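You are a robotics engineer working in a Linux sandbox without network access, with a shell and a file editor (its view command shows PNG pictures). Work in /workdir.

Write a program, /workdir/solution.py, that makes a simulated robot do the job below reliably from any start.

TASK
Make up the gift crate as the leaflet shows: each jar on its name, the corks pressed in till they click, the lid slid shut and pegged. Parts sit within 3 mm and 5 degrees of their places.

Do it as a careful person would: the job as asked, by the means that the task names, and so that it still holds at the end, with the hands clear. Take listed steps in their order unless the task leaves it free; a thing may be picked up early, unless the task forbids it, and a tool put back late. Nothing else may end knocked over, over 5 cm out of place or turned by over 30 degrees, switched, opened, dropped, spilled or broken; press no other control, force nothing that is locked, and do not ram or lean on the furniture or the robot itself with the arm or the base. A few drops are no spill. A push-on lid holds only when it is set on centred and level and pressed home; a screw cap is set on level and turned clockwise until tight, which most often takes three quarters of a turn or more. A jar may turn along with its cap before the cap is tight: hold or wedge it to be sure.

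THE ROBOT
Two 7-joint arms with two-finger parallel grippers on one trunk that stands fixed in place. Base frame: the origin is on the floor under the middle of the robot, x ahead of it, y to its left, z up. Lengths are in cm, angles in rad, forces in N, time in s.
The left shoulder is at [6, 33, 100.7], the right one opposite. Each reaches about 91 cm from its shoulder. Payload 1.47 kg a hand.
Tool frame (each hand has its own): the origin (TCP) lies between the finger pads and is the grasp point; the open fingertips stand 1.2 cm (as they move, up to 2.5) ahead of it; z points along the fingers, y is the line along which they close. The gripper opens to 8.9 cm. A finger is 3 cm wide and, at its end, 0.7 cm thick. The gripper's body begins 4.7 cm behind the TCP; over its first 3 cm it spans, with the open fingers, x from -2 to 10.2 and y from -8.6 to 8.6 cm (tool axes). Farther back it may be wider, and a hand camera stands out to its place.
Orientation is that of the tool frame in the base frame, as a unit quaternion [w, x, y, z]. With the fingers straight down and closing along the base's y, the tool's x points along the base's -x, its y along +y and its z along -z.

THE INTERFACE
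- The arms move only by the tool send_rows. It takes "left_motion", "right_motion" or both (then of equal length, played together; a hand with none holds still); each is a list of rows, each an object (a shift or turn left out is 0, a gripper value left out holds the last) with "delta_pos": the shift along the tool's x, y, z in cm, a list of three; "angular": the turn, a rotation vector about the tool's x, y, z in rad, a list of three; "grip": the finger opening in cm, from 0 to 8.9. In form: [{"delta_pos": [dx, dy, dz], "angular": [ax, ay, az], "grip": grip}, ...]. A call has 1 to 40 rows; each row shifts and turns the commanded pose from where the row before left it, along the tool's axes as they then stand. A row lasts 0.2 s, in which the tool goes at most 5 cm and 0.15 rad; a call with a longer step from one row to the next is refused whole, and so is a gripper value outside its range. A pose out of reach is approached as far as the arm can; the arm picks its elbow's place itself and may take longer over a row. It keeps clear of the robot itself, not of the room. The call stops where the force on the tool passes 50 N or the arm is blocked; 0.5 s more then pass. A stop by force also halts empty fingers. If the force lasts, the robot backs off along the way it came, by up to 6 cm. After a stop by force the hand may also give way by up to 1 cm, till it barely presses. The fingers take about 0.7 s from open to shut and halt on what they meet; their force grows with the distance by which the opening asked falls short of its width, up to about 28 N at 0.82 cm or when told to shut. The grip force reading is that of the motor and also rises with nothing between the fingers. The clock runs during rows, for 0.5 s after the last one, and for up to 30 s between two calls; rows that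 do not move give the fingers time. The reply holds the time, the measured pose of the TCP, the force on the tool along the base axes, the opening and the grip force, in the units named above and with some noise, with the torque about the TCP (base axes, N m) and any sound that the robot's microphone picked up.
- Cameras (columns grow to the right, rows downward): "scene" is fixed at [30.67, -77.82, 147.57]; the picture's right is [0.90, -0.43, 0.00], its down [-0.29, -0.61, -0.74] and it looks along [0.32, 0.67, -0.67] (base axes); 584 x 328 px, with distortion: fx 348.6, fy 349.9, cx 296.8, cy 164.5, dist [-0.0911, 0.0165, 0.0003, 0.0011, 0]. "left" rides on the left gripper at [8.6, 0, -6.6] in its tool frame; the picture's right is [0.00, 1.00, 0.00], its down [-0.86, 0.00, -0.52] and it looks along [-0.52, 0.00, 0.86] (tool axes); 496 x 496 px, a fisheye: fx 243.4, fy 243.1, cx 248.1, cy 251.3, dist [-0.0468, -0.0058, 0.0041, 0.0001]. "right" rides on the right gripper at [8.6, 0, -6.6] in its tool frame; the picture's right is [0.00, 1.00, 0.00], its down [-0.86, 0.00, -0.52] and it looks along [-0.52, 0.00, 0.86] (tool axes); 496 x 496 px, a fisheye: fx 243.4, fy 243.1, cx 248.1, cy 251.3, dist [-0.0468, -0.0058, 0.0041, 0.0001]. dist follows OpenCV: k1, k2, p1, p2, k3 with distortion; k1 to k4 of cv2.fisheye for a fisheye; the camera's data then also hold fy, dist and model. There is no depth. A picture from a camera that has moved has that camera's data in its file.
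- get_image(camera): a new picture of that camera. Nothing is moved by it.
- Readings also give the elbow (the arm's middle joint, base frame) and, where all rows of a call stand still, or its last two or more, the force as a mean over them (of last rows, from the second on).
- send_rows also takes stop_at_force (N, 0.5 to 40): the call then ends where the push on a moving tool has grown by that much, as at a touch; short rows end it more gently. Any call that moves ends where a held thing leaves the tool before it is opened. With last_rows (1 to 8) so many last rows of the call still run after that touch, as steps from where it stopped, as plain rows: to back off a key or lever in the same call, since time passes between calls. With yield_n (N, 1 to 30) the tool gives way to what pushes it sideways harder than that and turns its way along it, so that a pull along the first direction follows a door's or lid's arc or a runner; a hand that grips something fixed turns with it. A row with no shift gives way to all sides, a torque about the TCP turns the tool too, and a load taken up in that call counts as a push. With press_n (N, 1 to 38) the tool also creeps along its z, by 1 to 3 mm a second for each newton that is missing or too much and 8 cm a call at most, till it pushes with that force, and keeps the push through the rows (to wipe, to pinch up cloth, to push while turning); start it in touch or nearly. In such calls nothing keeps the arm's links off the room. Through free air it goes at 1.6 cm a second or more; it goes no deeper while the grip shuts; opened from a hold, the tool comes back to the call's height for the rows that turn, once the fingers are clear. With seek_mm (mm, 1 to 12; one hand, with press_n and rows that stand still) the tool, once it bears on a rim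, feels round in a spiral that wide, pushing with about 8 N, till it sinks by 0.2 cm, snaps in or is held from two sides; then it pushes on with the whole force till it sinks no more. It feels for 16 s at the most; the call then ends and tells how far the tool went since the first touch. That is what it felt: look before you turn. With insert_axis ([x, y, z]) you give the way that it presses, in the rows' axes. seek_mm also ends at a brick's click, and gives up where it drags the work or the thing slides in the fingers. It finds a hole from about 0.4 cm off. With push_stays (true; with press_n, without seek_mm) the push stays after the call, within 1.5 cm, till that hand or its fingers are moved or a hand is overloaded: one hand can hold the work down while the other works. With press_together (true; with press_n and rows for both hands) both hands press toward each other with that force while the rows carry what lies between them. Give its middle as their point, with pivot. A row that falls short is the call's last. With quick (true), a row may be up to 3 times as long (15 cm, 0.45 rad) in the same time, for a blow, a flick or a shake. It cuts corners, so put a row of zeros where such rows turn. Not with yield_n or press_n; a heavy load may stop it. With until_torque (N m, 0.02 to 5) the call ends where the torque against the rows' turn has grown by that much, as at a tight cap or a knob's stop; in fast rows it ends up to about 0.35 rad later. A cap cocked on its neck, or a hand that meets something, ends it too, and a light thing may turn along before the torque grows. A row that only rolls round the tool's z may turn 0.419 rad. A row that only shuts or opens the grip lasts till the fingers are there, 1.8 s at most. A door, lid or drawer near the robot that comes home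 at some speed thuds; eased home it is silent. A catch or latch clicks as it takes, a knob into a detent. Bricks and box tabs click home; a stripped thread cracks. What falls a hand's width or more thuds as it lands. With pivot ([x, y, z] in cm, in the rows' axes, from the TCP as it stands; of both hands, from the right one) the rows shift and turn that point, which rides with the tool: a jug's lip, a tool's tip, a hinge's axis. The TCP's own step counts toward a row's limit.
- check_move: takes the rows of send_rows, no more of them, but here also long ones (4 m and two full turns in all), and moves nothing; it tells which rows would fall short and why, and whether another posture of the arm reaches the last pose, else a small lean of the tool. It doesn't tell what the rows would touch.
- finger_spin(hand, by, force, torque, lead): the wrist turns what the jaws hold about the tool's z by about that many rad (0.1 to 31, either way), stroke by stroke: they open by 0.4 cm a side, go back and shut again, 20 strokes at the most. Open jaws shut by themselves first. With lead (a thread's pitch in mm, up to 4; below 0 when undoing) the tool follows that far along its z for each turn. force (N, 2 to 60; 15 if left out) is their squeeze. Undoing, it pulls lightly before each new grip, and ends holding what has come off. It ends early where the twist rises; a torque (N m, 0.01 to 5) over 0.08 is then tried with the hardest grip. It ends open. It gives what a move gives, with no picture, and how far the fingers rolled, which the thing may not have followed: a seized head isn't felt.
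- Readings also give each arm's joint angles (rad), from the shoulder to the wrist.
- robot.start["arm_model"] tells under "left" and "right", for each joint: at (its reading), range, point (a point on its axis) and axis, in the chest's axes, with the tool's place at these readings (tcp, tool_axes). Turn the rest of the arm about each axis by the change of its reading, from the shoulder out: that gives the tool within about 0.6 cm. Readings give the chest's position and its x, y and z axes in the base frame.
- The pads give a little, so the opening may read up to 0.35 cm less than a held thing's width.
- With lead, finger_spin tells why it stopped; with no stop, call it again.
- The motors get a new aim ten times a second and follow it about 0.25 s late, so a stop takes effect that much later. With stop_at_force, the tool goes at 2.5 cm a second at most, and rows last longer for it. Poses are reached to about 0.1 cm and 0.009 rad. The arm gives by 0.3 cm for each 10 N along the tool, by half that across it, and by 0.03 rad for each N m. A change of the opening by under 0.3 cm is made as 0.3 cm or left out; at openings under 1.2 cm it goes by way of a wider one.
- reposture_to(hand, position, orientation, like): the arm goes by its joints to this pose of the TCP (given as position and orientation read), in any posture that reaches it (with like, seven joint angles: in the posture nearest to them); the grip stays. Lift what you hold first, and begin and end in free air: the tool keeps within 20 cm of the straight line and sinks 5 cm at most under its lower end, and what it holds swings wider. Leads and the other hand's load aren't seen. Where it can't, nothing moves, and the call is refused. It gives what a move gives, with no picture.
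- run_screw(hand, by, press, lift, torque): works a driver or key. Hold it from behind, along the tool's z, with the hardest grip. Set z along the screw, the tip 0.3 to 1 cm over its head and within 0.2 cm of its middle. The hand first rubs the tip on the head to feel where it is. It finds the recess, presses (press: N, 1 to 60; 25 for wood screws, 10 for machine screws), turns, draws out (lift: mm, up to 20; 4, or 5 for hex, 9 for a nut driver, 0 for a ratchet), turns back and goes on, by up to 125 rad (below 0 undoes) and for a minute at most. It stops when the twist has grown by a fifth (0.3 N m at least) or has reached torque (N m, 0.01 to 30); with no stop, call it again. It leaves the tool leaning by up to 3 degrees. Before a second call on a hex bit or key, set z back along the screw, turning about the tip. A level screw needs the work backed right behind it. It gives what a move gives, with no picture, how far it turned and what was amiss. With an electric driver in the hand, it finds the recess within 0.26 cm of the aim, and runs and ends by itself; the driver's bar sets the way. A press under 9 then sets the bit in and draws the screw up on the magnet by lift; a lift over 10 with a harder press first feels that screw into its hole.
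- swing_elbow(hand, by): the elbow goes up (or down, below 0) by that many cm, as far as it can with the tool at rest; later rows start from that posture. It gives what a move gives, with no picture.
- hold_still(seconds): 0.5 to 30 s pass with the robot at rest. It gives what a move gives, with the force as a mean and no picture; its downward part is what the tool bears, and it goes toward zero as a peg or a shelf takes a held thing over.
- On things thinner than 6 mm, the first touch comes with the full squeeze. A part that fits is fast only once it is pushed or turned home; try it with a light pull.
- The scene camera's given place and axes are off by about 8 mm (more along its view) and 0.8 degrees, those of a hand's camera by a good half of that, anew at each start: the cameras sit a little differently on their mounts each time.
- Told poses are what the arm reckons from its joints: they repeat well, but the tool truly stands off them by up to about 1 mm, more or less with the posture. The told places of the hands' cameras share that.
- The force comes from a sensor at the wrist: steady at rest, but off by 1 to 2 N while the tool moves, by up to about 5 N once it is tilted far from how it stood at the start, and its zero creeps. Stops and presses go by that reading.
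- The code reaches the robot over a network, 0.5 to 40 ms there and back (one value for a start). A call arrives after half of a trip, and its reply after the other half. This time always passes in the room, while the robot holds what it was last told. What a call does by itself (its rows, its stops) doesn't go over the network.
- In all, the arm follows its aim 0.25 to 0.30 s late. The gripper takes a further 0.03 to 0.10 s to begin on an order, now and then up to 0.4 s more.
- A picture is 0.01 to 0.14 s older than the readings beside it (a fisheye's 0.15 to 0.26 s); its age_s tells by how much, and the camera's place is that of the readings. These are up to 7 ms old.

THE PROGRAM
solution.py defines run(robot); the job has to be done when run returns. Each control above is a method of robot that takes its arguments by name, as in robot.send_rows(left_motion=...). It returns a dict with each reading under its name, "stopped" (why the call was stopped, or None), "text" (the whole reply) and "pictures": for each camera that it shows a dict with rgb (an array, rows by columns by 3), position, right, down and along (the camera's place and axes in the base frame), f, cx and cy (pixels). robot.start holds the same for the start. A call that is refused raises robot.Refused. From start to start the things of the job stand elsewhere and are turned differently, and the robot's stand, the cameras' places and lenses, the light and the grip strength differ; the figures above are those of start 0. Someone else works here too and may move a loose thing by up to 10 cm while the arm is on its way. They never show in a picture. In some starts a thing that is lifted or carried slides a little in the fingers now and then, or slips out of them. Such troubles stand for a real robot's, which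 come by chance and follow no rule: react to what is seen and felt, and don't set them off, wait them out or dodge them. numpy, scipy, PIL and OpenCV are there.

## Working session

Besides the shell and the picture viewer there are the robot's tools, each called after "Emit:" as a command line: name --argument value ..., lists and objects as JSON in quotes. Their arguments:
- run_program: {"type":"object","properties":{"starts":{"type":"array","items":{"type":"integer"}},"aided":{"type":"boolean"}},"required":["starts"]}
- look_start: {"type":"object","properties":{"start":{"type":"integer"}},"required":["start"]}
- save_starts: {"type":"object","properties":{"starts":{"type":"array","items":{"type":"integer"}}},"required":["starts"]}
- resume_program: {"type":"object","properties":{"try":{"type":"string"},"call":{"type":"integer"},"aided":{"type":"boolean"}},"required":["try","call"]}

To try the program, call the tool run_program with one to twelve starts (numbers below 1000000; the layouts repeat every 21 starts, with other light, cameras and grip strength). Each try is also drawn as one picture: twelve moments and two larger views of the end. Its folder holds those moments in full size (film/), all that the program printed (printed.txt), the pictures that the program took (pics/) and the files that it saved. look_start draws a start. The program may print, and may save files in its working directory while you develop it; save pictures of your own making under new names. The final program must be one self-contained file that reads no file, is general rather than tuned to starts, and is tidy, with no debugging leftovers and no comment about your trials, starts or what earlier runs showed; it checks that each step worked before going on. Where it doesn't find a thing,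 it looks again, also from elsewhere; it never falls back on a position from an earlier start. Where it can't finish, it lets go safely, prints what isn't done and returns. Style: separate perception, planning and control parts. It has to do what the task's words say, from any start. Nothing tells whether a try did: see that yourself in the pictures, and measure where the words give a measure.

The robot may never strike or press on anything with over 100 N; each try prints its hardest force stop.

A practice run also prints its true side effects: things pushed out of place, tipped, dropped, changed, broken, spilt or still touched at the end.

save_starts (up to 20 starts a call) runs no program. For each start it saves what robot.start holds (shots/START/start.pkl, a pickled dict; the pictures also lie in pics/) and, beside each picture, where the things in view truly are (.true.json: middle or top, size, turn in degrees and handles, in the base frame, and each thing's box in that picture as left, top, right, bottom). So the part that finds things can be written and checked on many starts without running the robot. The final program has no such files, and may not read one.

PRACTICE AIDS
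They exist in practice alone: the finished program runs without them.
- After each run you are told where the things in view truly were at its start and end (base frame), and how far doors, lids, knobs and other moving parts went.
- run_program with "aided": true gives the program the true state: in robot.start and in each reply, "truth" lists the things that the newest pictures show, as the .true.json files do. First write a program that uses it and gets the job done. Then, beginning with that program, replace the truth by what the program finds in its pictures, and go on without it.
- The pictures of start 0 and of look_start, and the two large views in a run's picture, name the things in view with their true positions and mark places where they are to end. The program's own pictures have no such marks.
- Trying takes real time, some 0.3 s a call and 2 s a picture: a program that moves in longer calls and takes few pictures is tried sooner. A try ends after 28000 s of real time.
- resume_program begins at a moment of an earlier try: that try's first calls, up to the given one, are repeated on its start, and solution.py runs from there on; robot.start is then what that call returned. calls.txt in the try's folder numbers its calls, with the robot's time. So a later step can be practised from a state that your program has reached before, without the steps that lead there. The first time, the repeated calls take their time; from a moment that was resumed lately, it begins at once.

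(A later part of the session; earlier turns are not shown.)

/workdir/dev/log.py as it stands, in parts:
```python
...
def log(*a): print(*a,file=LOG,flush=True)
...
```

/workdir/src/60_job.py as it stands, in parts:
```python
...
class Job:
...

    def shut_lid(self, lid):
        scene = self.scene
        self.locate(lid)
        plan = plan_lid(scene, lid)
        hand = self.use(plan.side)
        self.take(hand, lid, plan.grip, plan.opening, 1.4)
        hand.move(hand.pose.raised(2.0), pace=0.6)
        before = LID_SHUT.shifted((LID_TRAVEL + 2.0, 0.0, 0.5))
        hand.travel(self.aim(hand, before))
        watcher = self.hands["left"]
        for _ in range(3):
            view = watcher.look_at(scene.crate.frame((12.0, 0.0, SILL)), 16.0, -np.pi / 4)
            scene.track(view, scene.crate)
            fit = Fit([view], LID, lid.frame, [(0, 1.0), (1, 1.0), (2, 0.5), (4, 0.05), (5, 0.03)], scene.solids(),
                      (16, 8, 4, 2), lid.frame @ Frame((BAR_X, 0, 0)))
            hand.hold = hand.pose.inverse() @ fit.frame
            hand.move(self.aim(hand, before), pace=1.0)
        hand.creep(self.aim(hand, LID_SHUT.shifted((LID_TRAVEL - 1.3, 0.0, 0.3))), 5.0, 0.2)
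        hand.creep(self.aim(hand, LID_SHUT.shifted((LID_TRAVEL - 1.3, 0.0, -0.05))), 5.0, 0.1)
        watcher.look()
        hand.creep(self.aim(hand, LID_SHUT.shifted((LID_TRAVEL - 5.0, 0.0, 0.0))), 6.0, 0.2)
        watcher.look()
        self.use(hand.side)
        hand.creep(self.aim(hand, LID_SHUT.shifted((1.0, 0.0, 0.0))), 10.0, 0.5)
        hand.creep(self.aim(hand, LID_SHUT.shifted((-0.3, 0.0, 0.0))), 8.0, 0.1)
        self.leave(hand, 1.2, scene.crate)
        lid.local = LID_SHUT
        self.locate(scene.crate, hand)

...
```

```bash
cd /workdir; grep -E "plan_transfer|plan_nudge|PRINT|held|plan_rigid" runs/014_start1/log.txt | sed -E 's/_run_code:88>//; s/PIC ([0-9]+) . [^ ]*/P\1/' | cut -c1-130
```

```text
   plan_rigid right c0.2 [ 0.21 -0.    4.37] [180.   5.   0.] to [71.66 -4.16 74.6 ] 0.0s
#64 P23 held long divider off [ 0.01 -0.01  0.09] tilt 0
#68 P24 held long divider off [0.01 0.02 0.04] tilt 0
   plan_rigid right c0.4 [-3.21  0.    4.37] [0. 5. 0.] to [71.88  2.39 74.6 ] 0.0s
#84 P27 held short divider off [ 0.07  0.02 -0.03] tilt 0
#88 P28 held short divider off [ 0.04  0.   -0.02] tilt 0
   plan_rigid right c0.3 [-3.    0.    4.25] [ 0. -0.  0.] to [71.75 -4.05 74.6 ] 0.0s
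#104 P31 held short divider off [-0.01  0.02 -0.01] tilt 0
#108 P32 held short divider off [0.01 0.05 0.07] tilt 0
   plan_rigid right c0.3 [-3.    0.    4.25] [ 0. -0.  0.] to [ 71.68 -10.5   74.6 ] 0.0s
#124 P35 held short divider off [0.03 0.04 0.01] tilt 0
#128 P36 held short divider off [ 0.06  0.07 -0.05] tilt 0
   plan_transfer left c1.9 ln45 s+0.0 d1.4 y0>44 off[0. 0.] dr0.00 0.2s
#144 P39 held pesto jar off [0.09 0.09 0.1 ] tilt 0
   plan_transfer left c0.8 ln25 s-0.4 d1.1 y-7>-16 off[0. 0.] dr0.00 0.2s
#163 P43 held olive jar off [-0.15  0.1   0.02] tilt 0
   plan_transfer left c0.8 ln25 s-0.4 d1.1 y0>-16 off[0. 0.] dr0.00 0.2s
#181 P47 held pepper jar off [-0.05  0.1  -0.02] tilt 0
   plan_transfer left c2.7 ln45 s-0.4 d0.9 y-7>-39 off[0. 0.] dr0.39 0.2s
#199 P51 held honey jar off [-0.    0.1   0.05] tilt 0
   plan_nudge right c0.0 [68.27 -0.    0.  ] [ 0.51 -0.2   0.  ] 0.0s
   plan_nudge right c0.0 [65.05 -0.    0.  ] [ 0.5  -0.23  0.  ] 0.0s
   plan_nudge right c0.0 [65.5 -0.   0. ] [ 0.49 -0.22  0.  ] 0.0s
   plan_nudge right c0.0 [66.21 -0.    0.  ] [ 0.49 -0.22  0.  ] 0.0s
   plan_transfer left c3.6 ln0 s-0.8 d0.9 y0>-46 off[0. 0.] dr0.37 0.5s
   plan_transfer left c0.0 ln0 s+0.0 d1.4 y0>-15 off[0. 0.] dr0.00 0.0s
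   plan_transfer left c3.6 ln0 s-0.8 d0.9 y-15>-46 off[0. 0.] dr0.37 0.8s
#240 P58 held salt jar off [-0.09  0.04 -0.02] tilt 0
   plan_nudge None 0.3s
PRINT no nudge salt jar [-0.08 -0.14 -0.  ]
   plan_transfer left c2.5 ln5 s+0.0 d0.7 y0>-9 off[0. 0.] dr0.31 0.4s
#259 P62 held chilli jar off [-0.05  0.04  0.03] tilt 0
   plan_transfer left c3.4 ln15 s-0.8 d0.7 y0>-16 off[0. 0.] dr0.36 0.5s
   plan_transfer left c0.1 ln0 s+0.0 d1.4 y-30>-15 off[0. 0.] dr0.00 0.1s
   plan_transfer right c2.0 ln0 s+0.0 d0.9 y15>6 off[0. 0.] dr0.37 0.8s
#278 P66 held juniper jar off [-0.01  0.05 -0.02] tilt 0
   plan_transfer right c2.0 ln0 s+0.0 d0.9 y15>6 off[0. 0.] dr0.37 0.8s
#293 P69 held juniper jar off [0.04 0.   0.02] tilt 0
   plan_transfer None 0.6s
   plan_transfer left c0.2 ln0 s+0.0 d1.4 y-45>-15 off[0. 0.] dr0.00 0.1s
   plan_transfer right c3.6 ln0 s-0.8 d0.9 y15>44 off[0. 0.] dr0.37 0.8s
#313 P73 held saffron jar off [-0.05  0.12 -0.  ] tilt 0
   plan_transfer right c3.6 ln0 s-0.8 d0.9 y15>44 off[0. 0.] dr0.37 0.8s
   plan_transfer left c0.0 ln0 s+0.0 d1.4 y-15>-15 off[0. 0.] dr0.00 0.1s
   plan_transfer right c3.6 ln0 s-0.8 d0.9 y15>44 off[0. 0.] dr0.37 0.8s
#328 P76 held saffron jar off [-0.02 -0.04  0.06] tilt 0
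   plan_transfer left c1.6 ln0 s-0.8 d1.0 y-7>-46 off[0. 0.] dr0.00 0.4s
   plan_transfer left c0.1 ln5 s+0.0 d1.0 y0>-16 off[0. 0.] dr0.00 0.1s
   plan_transfer right c0.1 ln5 s+0.0 d1.0 y22>14 off[0. 0.] dr0.00 0.2s
   plan_transfer left c1.0 ln20 s-0.4 d0.8 y0>-16 off[0.   0.15] dr0.00 0.1s
   plan_rigid right c0.0 [12.8   0.    3.15] [90. -0.  0.] to [71.82 -5.06 80.3 ] 0.0s
   plan_transfer right c0.5 ln5 s+0.0 d1.0 y-7>6 off[0. 0.] dr0.00 0.1s
#458 P100 held peg off [ 0.05  0.03 -0.03] tilt 1
#460 P101 held peg off [ 0.03 -0.07  0.01] tilt 5
#462 P102 held peg off [ 0.06 -0.02 -0.04] tilt 1
#464 P103 held peg off [ 0.05 -0.05 -0.01] tilt 5
#466 P104 held peg off [ 0.02 -0.03 -0.05] tilt 1
#468 P105 held peg off [ 0.03  0.04 -0.05] tilt 5
PRINT Trying again: the crate can't be made out.
PRINT FAILED Mishap("the crate can't be made out") hover call 468
PRINT cpu 41 pics 106
```

View /workdir/runs/014_start1/film.png

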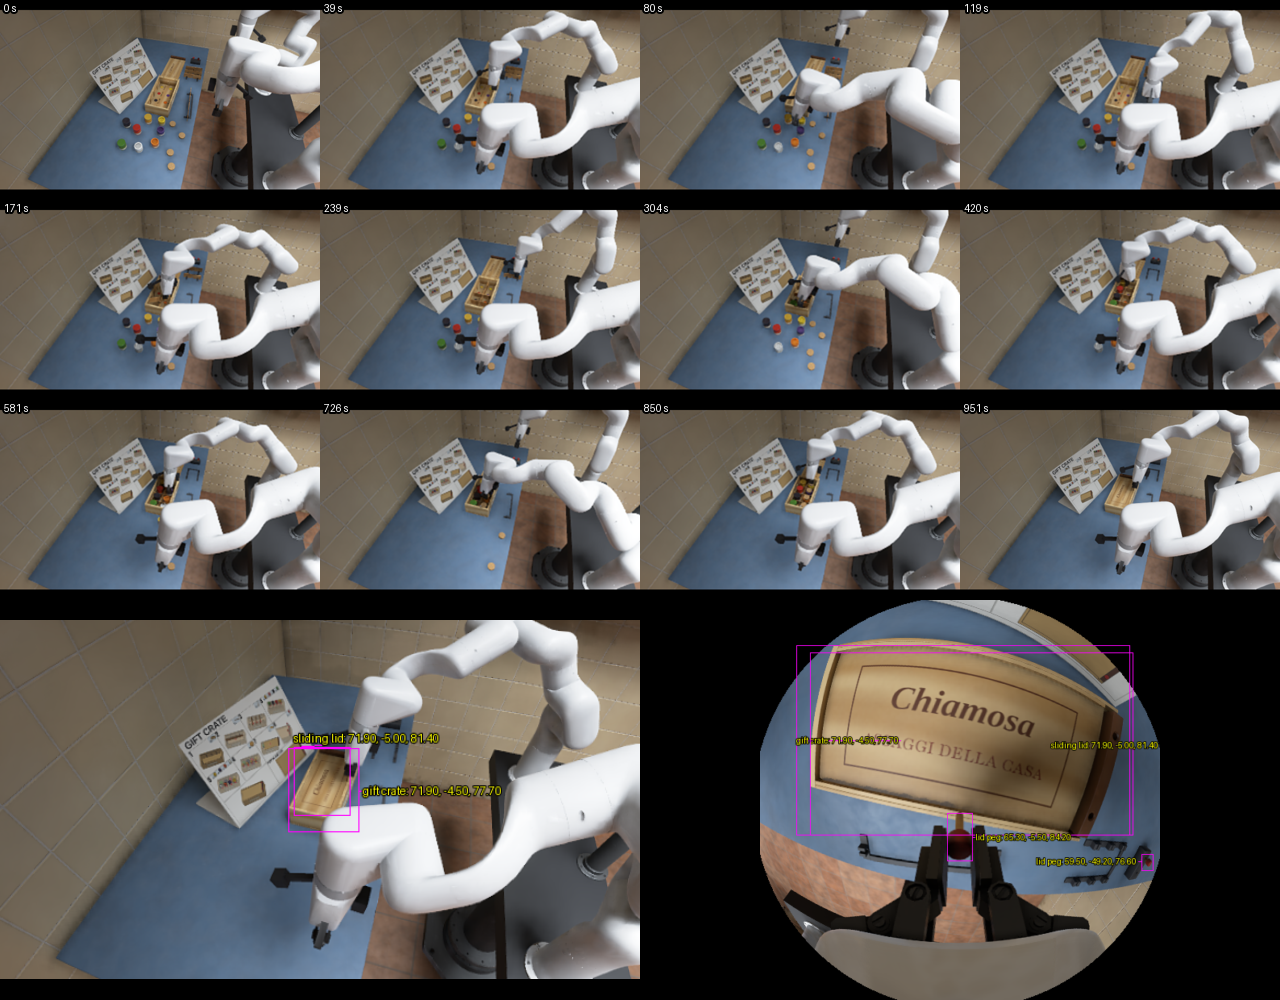

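```bash
cd /workdir; cat > dev/l.sh <<'E'
#!/bin/bash
# l.sh run from to : log lines between call numbers, shortened
f=$(ls -d runs/*$1 | tail -1)/log.txt
awk -v a=$2 -v b=$3 '/^#[0-9]+ /{n=substr($1,2)+0} n>=a&&n<=b' $f | sed -E 's/_run_code:88>//; s/>(move|creep|grip|press|look|travel):[0-9]+/>\1/g; s/ +/ /g; s/\[ /[/g; s/ \]/]/g; s/([a-z_]+):[0-9]+>([a-z_]+:[0-9]+>)/\1>\2/g' | cut -c1-${4:-190}
E
chmod +x dev/l.sh; dev/l.sh 014_start1 337 360; echo; grep -E "cork_jar.*(creep|press)" runs/014_start*/log.txt | grep -v take | sed -E 's/runs.014_//; s/.log.txt//; s/ +/ /g' | cut -c1-200 | grep -E "press"
```

```text
#337 PIC 77 r pack_jar>centre_jar:1488>measure_jar>look_at:1232>look 
 fit wood16 [71.79 -4.21 74.] y-90.9 moved [-0.01 -0.02 0.] n201 sh1.00 dbt0.01 gift crate err [-0.02 -0.01]
 fit saffron2 [68.47 -13.75 74.6] y-90.9 moved [0.02 -0.01 0.] n78 sh0.92 dbt0.02 saffron jar err [-0.03 -0.05]
#338 664s r nearer>use:1255>travel>move p[57.93 -41.96 96.15] a[0. 6. -0.] F[0.4 0. 0.6] w8.84 g0.0 
#339 668s l look_at:1232>look>travel>move p[53.59 15.15 88.04] a[-10. 10. 0.] F[0.1 0.7 -0.8] w8.87 g0.1 
#340 PIC 78 l cork_jar>fetch:1453>locate>look_at:1232>look 
 fit cork2 [60.85 13.91 74.] y0.0 moved [0.01 0.02 0.] n50 sh1.00 dbt0.02 
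 plan_transfer left c1.6 ln0 s-0.8 d1.0 y-7>-46 off[0. 0.] dr0.00 0.4s
#341 670s l take:1348>look>travel>move p[61.68 13.81 80.9] a[-7. -0. 0.] F[0.2 0. -0.6] w4.87 g0.0 
#342 PIC 79 l cork_jar>fetch:1455>take_round>take:1348>look 
 fit cork2 [60.85 13.95 74.] y0.0 moved [-0.03 0.01 0.] n49 sh0.98 dbt0.02 
#343 672s l fetch>take_round:1444>take:1351>move p[61.65 13.88 79.42] a[-7. -0. 0.] F[0.5 0.6 -0.7] w4.87 g0.0 
#344 674s l fetch>take_round:1444>take:1352>creep p[61.68 13.87 77.39] a[-7. -0. 0.] F[0.4 0. -0.7] w4.87 g0.1 
#345 676s l fetch>take_round:1444>take:1354>grip p[61.65 13.87 77.39] a[-7. -0. 0.] F[0.1 0.3 -0.9] w3.57 g27.9 
#346 678s l cork_jar>fetch:1455>take_round:1445>move p[61.65 13.86 78.89] a[-7. -0. 0.] F[0.2 0. -0.8] w3.57 g27.9 
#347 682s l hover:1375>look>travel>move p[69.13 4.93 85.61] a[-46. 0. -0.] F[0.1 0.2 -0.8] w3.57 g27.7 
#348 PIC 80 l cork_jar>fetch:1459>hover:1375>look 
 fit wood16 [71.63 -4.33 74.] y-91.1 moved [-0.16 -0.12 0.] n161 sh1.00 dbt0.02 gift crate err [-0.18 -0.13]
#349 684s l cork_jar:1508>move p[69.02 4.83 82.76] a[-46. 0. -0.] F[0.4 0.5 -0.6] w3.57 g27.7 
#350 688s l cork_jar:1509>creep p[69.13 4.82 81.52] a[-46. 0. -0.] F[-0.2 0.5 0.4] w3.57 g27.8 stopped in row 20 (left hand): the force on the tool changed by as much as was asked; the comma
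#351 689s l cork_jar>leave:1365>grip p[69.13 4.82 81.51] a[-46. 0. -0.] F[0.3 0.5 -0.4] w4.0 g0.0 
#352 691s l cork_jar>leave:1366>move p[69.16 4.8 84.46] a[-46. 0. -0.] F[0. 0.5 -0.7] w4.0 g0.0 
#353 694s l cork_jar:1514>travel>move p[68.58 5.38 84.54] a[0. 0. -0.] F[0.4 0.5 -0.5] w0.0 g20.9 
#354 699s l cork_jar:1515>creep p[68.63 5.33 82.54] a[0. 0. -0.] F[0.2 0.5 0.1] w0.0 g21.7 stopped in row 19 (left hand): the force on the tool changed by as much as was asked; the commanded
#355 702s l cork_jar:1516>press p[68.91 5.22 82.41] a[0. 1. -0.] F[-6.5 4. 30.1] w0.0 g21.4 heard: snap
#356 704s l cork_jar:1517>move p[68.57 5.35 82.92] a[0. -0. 0.] F[0.3 0.2 -0.9] w0.0 g21.0 
#357 705s l look_at:1232>look>travel>move p[68.56 5.37 85.2] a[0. -0. 0.] F[0.3 0.3 -0.6] w0.0 g21.9 
#358 708s l look_at:1232>look>travel>move p[50.53 31.01 88.07] a[-1. 10. -0.] F[0.3 0.4 -0.8] w8.87 g0.0 
#359 PIC 81 l cork_jar>fetch:1453>locate>look_at:1232>look 
 fit cork2 [57.82 30.88 74.] y0.0 moved [-0.02 -0.01 0.] n50 sh1.00 dbt0.02 
 plan_transfer left c0.1 ln5 s+0.0 d1.0 y0>-16 off[0. 0.] dr0.00 0.1s
#360 711s l take:1348>look>travel>move p[57.65 30.91 80.92] a[-0. 5. -0.] F[0.3 0.4 -0.7] w4.87 g0.2 

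start1:#355 702s l cork_jar:1516>press:1210 p[68.91 5.22 82.41] a[ 0. 1. -0.] F[-6.5 4. 30.1] w0.0 g21.4 heard: snap
start1:#375 749s r cork_jar:1516>press:1210 p[68.85 -0.85 82.42] a[0. 1. 0.] F[-5.9 -3.5 29.2] w0.0 g22.2 heard: snap
start1:#395 799s r cork_jar:1516>press:1210 p[68.95 -7.18 82.41] a[-0. 0. 0.] F[-6.2 -3. 29.2] w0.0 g22.1 heard: snap
start1:#415 850s r cork_jar:1516>press:1210 p[ 68.89 -13.55 82.43] a[0. 1. 0.] F[-6.6 -3.1 30.6] w0.0 g22.0 heard: snap
start9:#322 614s l cork_jar:1516>press:1210 p[67.15 4.7 82.43] a[ 0. 0. -1.] F[-6.6 3.8 30.2] w0.0 g22.9 heard: snap
start9:#342 659s r cork_jar:1516>press:1210 p[67.37 -1.27 82.46] a[-0. 1. 0.] F[-7.5 -4. 30.4] w0.0 g21.8 heard: snap
start9:#362 708s r cork_jar:1516>press:1210 p[67.95 -7.59 82.44] a[-0. 1. 1.] F[-7.7 -3.5 30.4] w0.0 g22.0 heard: snap
start9:#382 758s r cork_jar:1516>press:1210 p[ 68.29 -14.12 82.45] a[0. 0. 0.] F[-7.7 -2.9 29.7] w0.0 g21.4 heard: snap
```

```bash
cd /workdir; dev/l.sh 014_start1 199 218 170 | sed -E 's/pack_jar:[0-9]+>//'; echo; dev/l.sh 014_start9 393 441 170 | grep -v "take\|look>travel" | sed -E 's/shut_lid/L/; s/stopped in row.*/STOP/'
```

```text
#199 PIC 51 l pack_jar>fetch:1459>hover:1375>look held honey jar off [-0. 0.1 0.05] tilt 0
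 fit wood16 [71.77 -4.24 74.] y-91.3 moved [0.04 0.05 0.] n87 sh0.93 dbt0.02 gift crate err [-0.04 -0.04]
#200 388s l move p[73.58 -13.04 88.6] a[-38. 45. -0.] F[0.1 0.2 -1.3] w4.09 g27.8 
#201 392s l creep p[73.63 -12.99 82.63] a[-39. 45. -0.] F[0.3 -0.1 -0.9] w4.09 g27.4 
#202 393s l move p[73.62 -12.99 82.51] a[-39. 45. -0.] F[0.4 0.1 -1.3] w4.09 g27.8 
#203 396s l creep p[73.61 -13. 81.44] a[-39. 45. -0.] F[0.5 0.1 -0.8] w4.09 g27.5 
#204 397s l pack_jar>leave:1365>grip p[73.61 -13.01 81.44] a[-39. 45. -0.] F[0.3 0. 0.] w4.52 g0.1 
#205 399s l pack_jar>leave:1366>move p[73.58 -13.01 85.42] a[-39. 45. -0.] F[0.4 -0.1 -0.7] w4.52 g0.1 
#206 402s l look_at:1232>look>travel>move p[69.14 -12.21 85.56] a[-17. 20. -0.] F[0.6 0.2 -0.1] w8.87 g0.1 
#207 PIC 52 l pack_jar>centre_jar:1488>measure_jar>look_at:1232>look 
 fit wood16 [71.77 -4.29 74.] y-91.2 moved [-0. -0.05 0.] n332 sh0.99 dbt0.01 gift crate err [-0.04 -0.09]
 fit honey2 [74.59 -13.88 74.6] y-91.2 moved [0.01 -0.02 0.] n50 sh1.00 dbt0.02 honey jar err [-0.11 -0.18]
 plan_nudge right c0.0 [68.27 -0. 0.] [0.51 -0.2 0.] 0.0s
#208 406s l centre_jar>use:1255>travel>move p[57.96 41.96 96.22] a[-0. 6. -0.] F[0.3 -0.2 -0.6] w8.87 g0.1 
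#209 409s r look_at:1232>look>travel>move p[67.31 -14.81 86.69] a[8. 10. 0.] F[0.3 -0.1 1.] w8.87 g0.1 
#210 PIC 53 r pack_jar>centre_jar:1488>measure_jar>look_at:1232>look 
 fit wood16 [71.77 -4.21 74.] y-90.9 moved [0.01 0.08 0.] n313 sh0.99 dbt0.01 gift crate err [-0.03 -0.01]
 fit honey2 [74.64 -13.78 74.6] y-90.9 moved [0.05 -0.01 0.] n50 sh1.00 dbt0.02 honey jar err [-0.06 -0.08]
 plan_nudge right c0.0 [65.05 -0. 0.] [0.5 -0.23 0.] 0.0s
#211 412s r pack_jar>centre_jar:1498>travel>move p[71.19 -12.15 84.88] a[65. -0. 0.] F[0.4 -0.2 0.8] w0.0 g22.6 
#212 416s r pack_jar>centre_jar:1499>creep p[71.24 -12.16 81.4] a[65. -0. 0.] F[0.4 -0.1 0.6] w0.0 g22.7 
#213 419s r pack_jar>centre_jar:1500>creep p[71.65 -12.36 81.42] a[65. -0. 0.] F[-0.1 0.2 0.6] w0.0 g22.9 
#214 420s r pack_jar>centre_jar:1501>move p[71.25 -12.14 81.42] a[65. -0. 0.] F[0.4 -0.1 0.7] w0.0 g23.0 
#215 422s r pack_jar>centre_jar:1502>move p[71.25 -12.14 84.91] a[65. -0. 0.] F[0.4 0.1 0.5] w0.0 g22.8 
#216 425s r look_at:1232>look>travel>move p[67.3 -14.81 86.67] a[8. 10. 0.] F[0.6 0.1 0.8] w8.87 g0.1 
#217 PIC 54 r pack_jar>centre_jar:1488>measure_jar>look_at:1232>look 
 fit wood16 [71.77 -4.2 74.] y-90.9 moved [-0.01 0.02 0.] n315 sh0.99 dbt0.01 gift crate err [-0.04 0.]
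 fit honey2 [74.65 -13.77 74.6] y-90.9 moved [-0.01 -0.03 0.] n50 sh1.00 dbt0.02 honey jar err [-0.05 -0.07]
 plan_nudge right c0.0 [65.5 -0. 0.] [0.49 -0.22 0.] 0.0s
#218 429s r pack_jar>centre_jar:1498>travel>move p[71.18 -12.25 84.91] a[65. 0. 0.] F[0.2 0. 0.7] w0.0 g19.5 

#393 776s r L:1528>travel>move p[72.21 -47.26 84.3] a[3. 10. 0.] F[-0.3 0. -1.2] w1.6 g28.3 
#395 PIC 89 l L>look_at:1232>look 
 fit wood16 [70.42 -4.66 74.] y-86.9 moved [-0.03 -0.14 0.] n285 sh0.99 dbt0.01 gift crate err [0.04 0.04]
 fit wood15 [72.09 -34.45 80.65] y-86.8 moved [0.1 0. -0.18] n80 sh1.00 dbt0.19 sliding lid err [-0.01 0.05]
#396 781s r L:1536>move p[72.17 -47.47 84.42] a[3. 10. 0.] F[-0.3 -0.1 -1.5] w1.6 g28.4 
#398 PIC 90 l L>look_at:1232>look 
 fit wood16 [70.47 -4.65 74.] y-87.0 moved [0.05 0.01 0.] n287 sh1.00 dbt0.01 gift crate err [0.09 0.05]
 fit wood15 [72.09 -34.63 80.77] y-86.8 moved [0.03 0.02 0.] n79 sh1.00 dbt0.19 sliding lid err [0.09 0.07]
#399 784s r L:1536>move p[72.07 -47.47 84.45] a[3. 10. 0.] F[0. 0. -1.1] w1.6 g27.9 
#401 PIC 91 l L>look_at:1232>look 
 fit wood16 [70.43 -4.66 74.] y-86.9 moved [-0.04 -0.01 0.] n286 sh1.00 dbt0.01 gift crate err [0.05 0.04]
 fit wood15 [71.96 -34.65 80.79] y-86.7 moved [-0.02 -0.01 -0.01] n79 sh1.00 dbt0.18 sliding lid err [0.06 0.05]
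#402 786s r L:1536>move p[72.1 -47.48 84.41] a[3. 10. 0.] F[-0.3 -0.1 -1.2] w1.6 g28.0 
#403 791s r L:1537>creep p[71.97 -44.19 84.26] a[3. 10. 0.] F[0. 0. -1.2] w1.6 g27.7 
#404 793s r L:1538>creep p[71.97 -44.12 83.93] a[3. 10. 0.] F[0. -0.2 -1.2] w1.6 g27.9 
#405 PIC 92 l L:1539>look 
#406 798s r L:1540>creep p[71.75 -40.43 83.92] a[3. 10. 0.] F[-0.3 0.1 -1.2] w1.6 g27.7 
#407 PIC 93 l L:1541>look 
#408 802s l L>use:1255>travel>move p[58.12 41.98 96.28] a[0. 6. 0.] F[0.6 0.5 0.1] w8.84 g0.0 
#409 811s r L:1543>creep p[70.78 -21.26 84.] a[3. 10. 0.] F[0.1 -0.1 -1.4] w1.6 g28.4 
#410 812s r L:1543>creep p[70.73 -19.18 83.99] a[3. 10. 0.] F[-0.2 -0.1 -1.4] w1.6 g27.8 
#411 816s r L:1544>creep p[70.64 -18.11 84.02] a[3. 10. 0.] F[0. -3.4 -0.9] w1.6 g27.6 
#412 817s r L>leave:1365>grip p[70.62 -17.9 84.05] a[3. 10. 0.] F[-0.2 -0.2 -0.5] w2.76 g0.0 
#413 819s r L>leave:1366>move p[70.64 -17.79 87.1] a[3. 10. 0.] F[-0.1 -0.2 -0.5] w2.76 g0.1 
#415 PIC 94 r L>locate:1279>look_at:1232>look 
 fit wood16 [70.4 -4.57 74.] y-87.0 moved [-0.02 0.09 0.] n294 sh1.00 dbt0.02 gift crate err [0.02 -0.07]
#417 PIC 95 r set_peg>fetch:1453>locate>look_at:1232>look 
 fit pepper1 [57.38 -43.92 74.4] y0.0 moved [-0. -0.01 0.] n50 sh1.00 dbt0.03 lid peg err [-0.02 -0.02]
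 plan_transfer right c0.5 ln5 s+0.0 d1.0 y-7>3 off[0. 0.] dr0.00 0.1s
 fit pepper1 [57.33 -43.93 74.4] y0.0 moved [-0.01 0.03 0.] n60 sh0.80 dbt0.03 lid peg err [-0.07 -0.03]
#425 PIC 97 r set_peg>fetch:1459>hover:1375>look held peg off [0.01 -0. -0.04] tilt 0
 fit wood16 [70.34 -4.51 74.] y-87.0 moved [-0.06 0.06 0.] n241 sh1.00 dbt0.05 gift crate err [-0.03 -0.01]
#426 841s r set_peg:1552>move p[74.91 -17.83 88.74] a[3. 5. -0.] F[-0.1 -0.3 -0.5] w1.56 g27.7 
#427 847s r set_peg:1553>creep p[74.92 -17.87 85.27] a[3. 5. 0.] F[-0.6 -0.5 1.7] w1.56 g27.8 
#428 849s r set_peg:1554>press p[74.99 -17.89 85.26] a[3. 6. 0.] F[-4.3 -1.8 11.8] w1.56 g28.3 
#429 850s r set_peg>leave:1365>grip p[74.99 -17.89 85.24] a[3. 6. -0.] F[0. -0.2 -0.7] w2.32 g0.1 
#430 852s r set_peg>leave:1366>move p[74.95 -17.89 87.26] a[3. 5. 0.] F[-0.2 -0.3 -0.4] w2.32 g0.0 
#433 PIC 98 r set_peg>fetch:1453>locate>look_at:1232>look 
 fit pepper1 [53.39 -43.8 74.4] y0.0 moved [0.03 0. 0.] n49 sh0.98 dbt0.04 lid peg err [-0.01 -0.]
 plan_transfer right c0.5 ln0 s+0.0 d1.0 y-7>3 off[0. 0.] dr0.00 0.1s
 fit pepper1 [53.42 -43.81 74.4] y0.0 moved [0. 0.03 0.] n66 sh0.88 dbt0.03 lid peg err [0.02 -0.01]
#441 PIC 100 r set_peg>fetch:1459>hover:1375>look held peg off [0.05 -0.02 -0.06] tilt 1
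 fit wood16 [70.37 -4.53 74.] y-86.7 moved [0.03 -0.02 0.] n195 sh1.00 dbt0.08 gift crate err [-0.1 -0.03]
```

```bash
cd /workdir; grep -E "calibrate \[|PRINT|plan_rigid|fit wood16" runs/014_start4/log.txt | cut -c1-150 | head -40; grep -B9 -A8 "PRINT Trying again: the pesto" runs/014_start9/log.txt | sed -E 's/ +/ /g'| cut -c1-170; grep -E "plan_nudge|plan_transfer|held.*jar" runs/014_start9/log.txt | sed -E 's/PIC ([0-9]+) . [^ ]*/P\1/' | cut -c1-100
```

```text
   fit wood16 [72.3  -4.01 73.77] y-90.9 moved [ 0.2  -0.11 -0.23] n507 sh1.00 dbt0.02 gift crate err [0.02 0.38]
   fit wood16 [72.3  -4.01 73.77] y-90.9 moved [ 0.2  -0.11  0.57] n507 sh1.00 dbt0.02 gift crate err [0.02 0.38]
   fit wood16 [72.3  -4.01 73.77] y-90.9 moved [ 0.2  -0.11 -1.03] n507 sh1.00 dbt0.02 gift crate err [0.02 0.38]
   fit wood16 [72.41 -3.97 73.9 ] y-90.8 moved [-0.39 -0.46 -0.1 ] n445 sh1.00 dbt0.02 gift crate err [0.14 0.42]
   fit wood16 [72.41 -3.97 73.9 ] y-90.8 moved [-0.39 -0.46  0.7 ] n445 sh1.00 dbt0.02 gift crate err [0.14 0.42]
   fit wood16 [72.41 -3.97 73.9 ] y-90.8 moved [-0.39 -0.46 -0.9 ] n445 sh1.00 dbt0.02 gift crate err [0.14 0.42]
   fit wood16 [75.5  -8.1  73.94] y-90.8 moved [ 0.19  0.17 -0.06] n478 sh0.97 dbt0.02 gift crate err [0.22 0.39]
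   fit wood16 [75.5  -8.1  73.94] y-90.8 moved [0.19 0.17 0.74] n478 sh0.97 dbt0.02 gift crate err [0.22 0.39]
   fit wood16 [75.5  -8.1  73.94] y-90.8 moved [ 0.19  0.17 -0.86] n478 sh0.97 dbt0.02 gift crate err [0.22 0.39]
   fit wood16 [75.04 -8.27 73.8 ] y-91.0 moved [ 0.24 -0.07 -0.2 ] n381 sh0.95 dbt0.02 gift crate err [-0.23  0.23]
   fit wood16 [75.04 -8.27 73.8 ] y-91.0 moved [ 0.24 -0.07  0.6 ] n381 sh0.95 dbt0.02 gift crate err [-0.23  0.23]
   fit wood16 [75.04 -8.27 73.8 ] y-91.0 moved [ 0.24 -0.07 -1.  ] n381 sh0.95 dbt0.02 gift crate err [-0.23  0.23]
   fit wood16 [ 75.58 -14.91  73.99] y-90.9 moved [ 0.04  0.66 -0.01] n301 sh0.61 dbt0.03 gift crate err [ 0.28 -6.42]
   fit wood16 [ 75.58 -14.91  73.99] y-90.9 moved [0.04 0.66 0.79] n302 sh0.61 dbt0.03 gift crate err [ 0.28 -6.42]
   fit wood16 [ 75.57 -14.91  74.  ] y-90.9 moved [ 0.03  0.66 -0.8 ] n300 sh0.61 dbt0.03 gift crate err [ 0.28 -6.42]
   fit wood16 [75.5  -8.15 73.83] y-90.9 moved [-0.04  0.21 -0.17] n439 sh0.97 dbt0.01 gift crate err [0.21 0.34]
   fit wood16 [75.5  -8.15 73.83] y-90.9 moved [-0.04  0.21  0.63] n439 sh0.97 dbt0.01 gift crate err [0.21 0.34]
   fit wood16 [75.5  -8.15 73.83] y-90.9 moved [-0.04  0.21 -0.97] n439 sh0.97 dbt0.01 gift crate err [0.21 0.34]
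   calibrate [ 0.89 -2.71 -0.16] [-0.16  0.11 -0.08] [76.14 -5.2  68.6 ] sh0.10 () 0.3s
PRINT Trying again: the crate moved between the views.
   fit wood16 [78.07 -8.64 72.96] y-90.9 moved [-0.13  0.41 -1.04] n493 sh0.97 dbt0.01 gift crate err [ 2.8  -0.14]
   fit wood16 [78.07 -8.64 72.96] y-90.9 moved [-0.13  0.41 -0.24] n493 sh0.97 dbt0.01 gift crate err [ 2.8  -0.14]
   fit wood16 [78.07 -8.64 72.96] y-90.9 moved [-0.13  0.41 -1.84] n493 sh0.97 dbt0.01 gift crate err [ 2.8  -0.14]
   fit wood16 [78.23 -8.51 73.93] y-90.8 moved [-0.34 -0.37 -0.07] n405 sh0.82 dbt0.02 gift crate err [ 2.96 -0.01]
   fit wood16 [78.23 -8.51 73.93] y-90.8 moved [-0.34 -0.37  0.73] n405 sh0.82 dbt0.02 gift crate err [ 2.96 -0.01]
   fit wood16 [78.23 -8.51 73.93] y-90.8 moved [-0.34 -0.37 -0.87] n405 sh0.82 dbt0.02 gift crate err [ 2.96 -0.01]
   fit wood16 [78.16 -8.48 74.64] y-90.7 moved [ 0.03 -0.47  0.64] n439 sh0.91 dbt0.01 gift crate err [2.9  0.01]
   fit wood16 [78.16 -8.48 74.64] y-90.7 moved [ 0.03 -0.47  1.44] n439 sh0.91 dbt0.01 gift crate err [2.9  0.01]
   fit wood16 [78.16 -8.48 74.64] y-90.7 moved [ 0.03 -0.47 -0.16] n439 sh0.91 dbt0.01 gift crate err [2.9  0.01]
   fit wood16 [76.18 -5.71 73.47] y-90.9 moved [-0.08  0.47 -0.53] n432 sh0.87 dbt0.01 gift crate err [0.91 2.8 ]
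   fit wood16 [76.18 -5.71 73.47] y-90.9 moved [-0.08  0.47  0.27] n432 sh0.87 dbt0.01 gift crate err [0.91 2.8 ]
   fit wood16 [76.18 -5.71 73.47] y-90.9 moved [-0.08  0.47 -1.33] n432 sh0.87 dbt0.01 gift crate err [0.91 2.8 ]
   fit wood16 [ 75.72 -16.64  73.84] y-90.7 moved [-0.37 -1.23 -0.16] n209 sh0.50 dbt0.08 gift crate err [ 0.77 -8.16]
   fit wood16 [ 76.38 -15.77  73.26] y-90.7 moved [ 0.29 -0.36  0.06] n227 sh0.48 dbt0.05 gift crate err [ 0.99 -7.29]
   fit wood16 [ 74.3  -15.8   76.01] y-90.6 moved [-1.78 -0.39  1.21] n186 sh0.44 dbt0.06 gift crate err [ 0.25 -7.29]
   fit wood16 [78.04 -9.08 73.14] y-90.9 moved [ 0.15 -2.07 -0.86] n389 sh0.81 dbt0.01 gift crate err [ 2.77 -0.6 ]
   fit wood16 [78.04 -9.08 73.14] y-90.9 moved [ 0.15 -2.07 -0.06] n389 sh0.81 dbt0.01 gift crate err [ 2.77 -0.6 ]
   fit wood16 [78.32 -8.52 75.16] y-91.6 moved [ 0.43 -1.51  0.36] n191 sh0.41 dbt0.04 gift crate err [ 2.97 -0.58]
   calibrate [ 0.19  0.25 -0.06] [ 0.1   0.4  -0.56] [75.33 -8.47 73.98] sh1.00 () 0.2s
   calibrate [ 0.21  0.29 -0.15] [ 0.1   0.38 -0.51] [75.31 -8.49 74.1 ] sh1.00 (np.float64(74.10413601349978),) 0.2s
#133 261s r fit_divider:1418>leave:1366>move:1184 p[ 67.83 -11.03 81.96] a[ 3. 0. -0.] F[ 0.2 -0.2 -0.3] w1.6 g0.1 
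#134 264s r nearer:1259>use:1255>travel:1195>move:1184 p[ 58.02 -41.99 96.15] a[ 0. 6. -0.] F[-0.1 0.2 -0.4] w1.6 g0.1 
#135 267s l look_at:1232>look:1227>travel:1195>move:1184 p[69.69 40.53 88.1 ] a[ 3. 10. -0.] F[ 0. 0.3 -0.1] w8.88 g0.1 
#136 PIC 37 l pack_jar:1470>fetch:1453>locate:1279>look_at:1232>look:1228 
 fit pesto2 [76.88 40.9 74. ] y0.0 moved [0.02 0. 0. ] n50 sh1.00 dbt0.02 pesto jar err [-0.02 -0. ]
 plan_transfer left c1.9 ln45 s+0.0 d1.4 y0>48 off[0. 0.] dr0.00 0.3s
#137 269s l take:1348>look:1227>travel:1195>move:1184 p[75.24 40.93 83.61] a[ 0. 45. -0.] F[-0.1 0.5 -0.1] w5.6 g0.1 
#138 PIC 38 l pack_jar:1470>fetch:1455>take_round:1444>take:1348>look:1228 
 fit pesto2 [76.98 41. 74. ] y0.0 moved [0. 0. 0.] n0 sh0.00 dbt2.00 salt jar err [7.38 3.9 ]
PRINT Trying again: the pesto jar is no longer where it was.
#139 272s l look_at:1232>look:1227>travel:1195>move:1184 p[69.53 40.53 88.13] a[ 3. 10. -0.] F[0.1 0.1 0.1] w8.88 g0.0 
#140 PIC 39 l pack_jar:1470>fetch:1453>locate:1279>look_at:1232>look:1228 
 fit pesto2 [77.12 41.28 74. ] y0.0 moved [0. 0. 0.] n0 sh0.00 dbt2.00 salt jar err [7.52 4.18]
#141 274s l look_at:1232>look:1227>travel:1195>move:1184 p[72.68 33.91 90.08] a[ 0. 10. 0.] F[ 0.1 0.3 -0.1] w8.88 g0.0 
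#142 PIC 40 l fetch:1453>locate:1282>find:1268>look_at:1232>look:1228 
 fit pesto2 [83.94 34.19 74. ] y0.0 moved [-0.01 0.04 0. ] n41 sh0.82 dbt0.03 pesto jar err [-0.06 0.09]
 plan_transfer left c2.1 ln45 s+0.0 d1.4 y53>48 off[0. 0.] dr0.00 0.2s
#143 277s l take:1348>look:1227>travel:1195>move:1184 p[82.92 32.82 83.58] a[52. 45. 0.] F[0. 0.6 0.1] w5.6 g0.1 
   plan_transfer left c1.9 ln45 s+0.0 d1.4 y0>48 off[0. 0.] dr0.00 0.3s
   plan_transfer left c2.1 ln45 s+0.0 d1.4 y53>48 off[0. 0.] dr0.00 0.2s
#150 P42 held pesto jar off [ 0.07  0.03 -0.01] tilt 0
   plan_transfer left c0.5 ln15 s-0.4 d1.4 y0>-12 off[0. 0.] dr0.06 0.2s
#169 P46 held olive jar off [-0.15 -0.04 -0.05] tilt 0
   plan_transfer left c0.8 ln25 s-0.4 d1.1 y-7>-12 off[0. 0.] dr0.00 0.2s
#187 P50 held pepper jar off [-0.04 -0.03  0.04] tilt 0
   plan_transfer left c2.7 ln45 s-0.4 d0.9 y-7>-34 off[0. 0.] dr0.39 0.1s
#205 P54 held honey jar off [-0.04 -0.01 -0.02] tilt 0
   plan_transfer left c3.6 ln0 s-0.8 d0.9 y0>-42 off[0. 0.] dr0.37 0.5s
   plan_transfer left c0.1 ln5 s+0.0 d1.4 y0>-30 off[0. 0.] dr0.00 0.0s
   plan_transfer left c5.7 ln10 s-0.8 d0.7 y-22>-34 off[ 0.28 -0.49] dr0.39 0.8s
#223 P58 held salt jar off [-0.05 -0.02 -0.  ] tilt 0
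   plan_transfer left c2.2 ln0 s+0.4 d0.9 y0>3 off[0. 0.] dr0.37 0.4s
#242 P62 held chilli jar off [-0.05  0.02 -0.01] tilt 0
   plan_transfer left c2.9 ln10 s-0.4 d0.7 y-7>-19 off[0. 0.] dr0.37 0.5s
#261 P66 held juniper jar off [-0.02 -0.07 -0.05] tilt 0
   plan_transfer None 0.3s
   plan_transfer left c0.2 ln0 s+0.0 d1.4 y-7>-53 off[0. 0.] dr0.00 0.1s
   plan_transfer None 0.6s
   plan_transfer left c0.1 ln5 s+0.0 d1.4 y-7>-30 off[0. 0.] dr0.00 0.0s
   plan_transfer right c3.6 ln0 s-0.8 d0.9 y7>48 off[0. 0.] dr0.37 0.8s
#280 P70 held saffron jar off [-0.08 -0.02 -0.01] tilt 0
   plan_transfer right c3.6 ln0 s-0.8 d0.9 y7>48 off[0. 0.] dr0.37 0.7s
   plan_transfer left c0.2 ln5 s+0.0 d1.4 y-22>-45 off[0. 0.] dr0.00 0.1s
   plan_transfer None 0.6s
   plan_transfer right c0.0 ln0 s+0.0 d1.4 y7>7 off[0. 0.] dr0.00 0.0s
   plan_transfer right c3.6 ln0 s-0.8 d0.9 y7>48 off[0. 0.] dr0.37 0.8s
#295 P73 held saffron jar off [ 0.09  0.02 -0.07] tilt 0
   plan_transfer left c0.9 ln0 s-0.8 d1.0 y-7>-42 off[0. 0.] dr0.00 0.4s
   plan_transfer right c0.0 ln0 s+0.0 d1.0 y22>11 off[0. 0.] dr0.00 0.2s
   plan_transfer left c0.2 ln10 s+0.0 d1.0 y0>-19 off[0. 0.] dr0.00 0.1s
   plan_transfer left c1.1 ln20 s-0.4 d1.0 y0>-19 off[0. 0.] dr0.00 0.1s
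   plan_transfer right c0.5 ln5 s+0.0 d1.0 y-7>3 off[0. 0.] dr0.00 0.1s
   plan_transfer right c0.5 ln0 s+0.0 d1.0 y-7>3 off[0. 0.] dr0.00 0.1s
```

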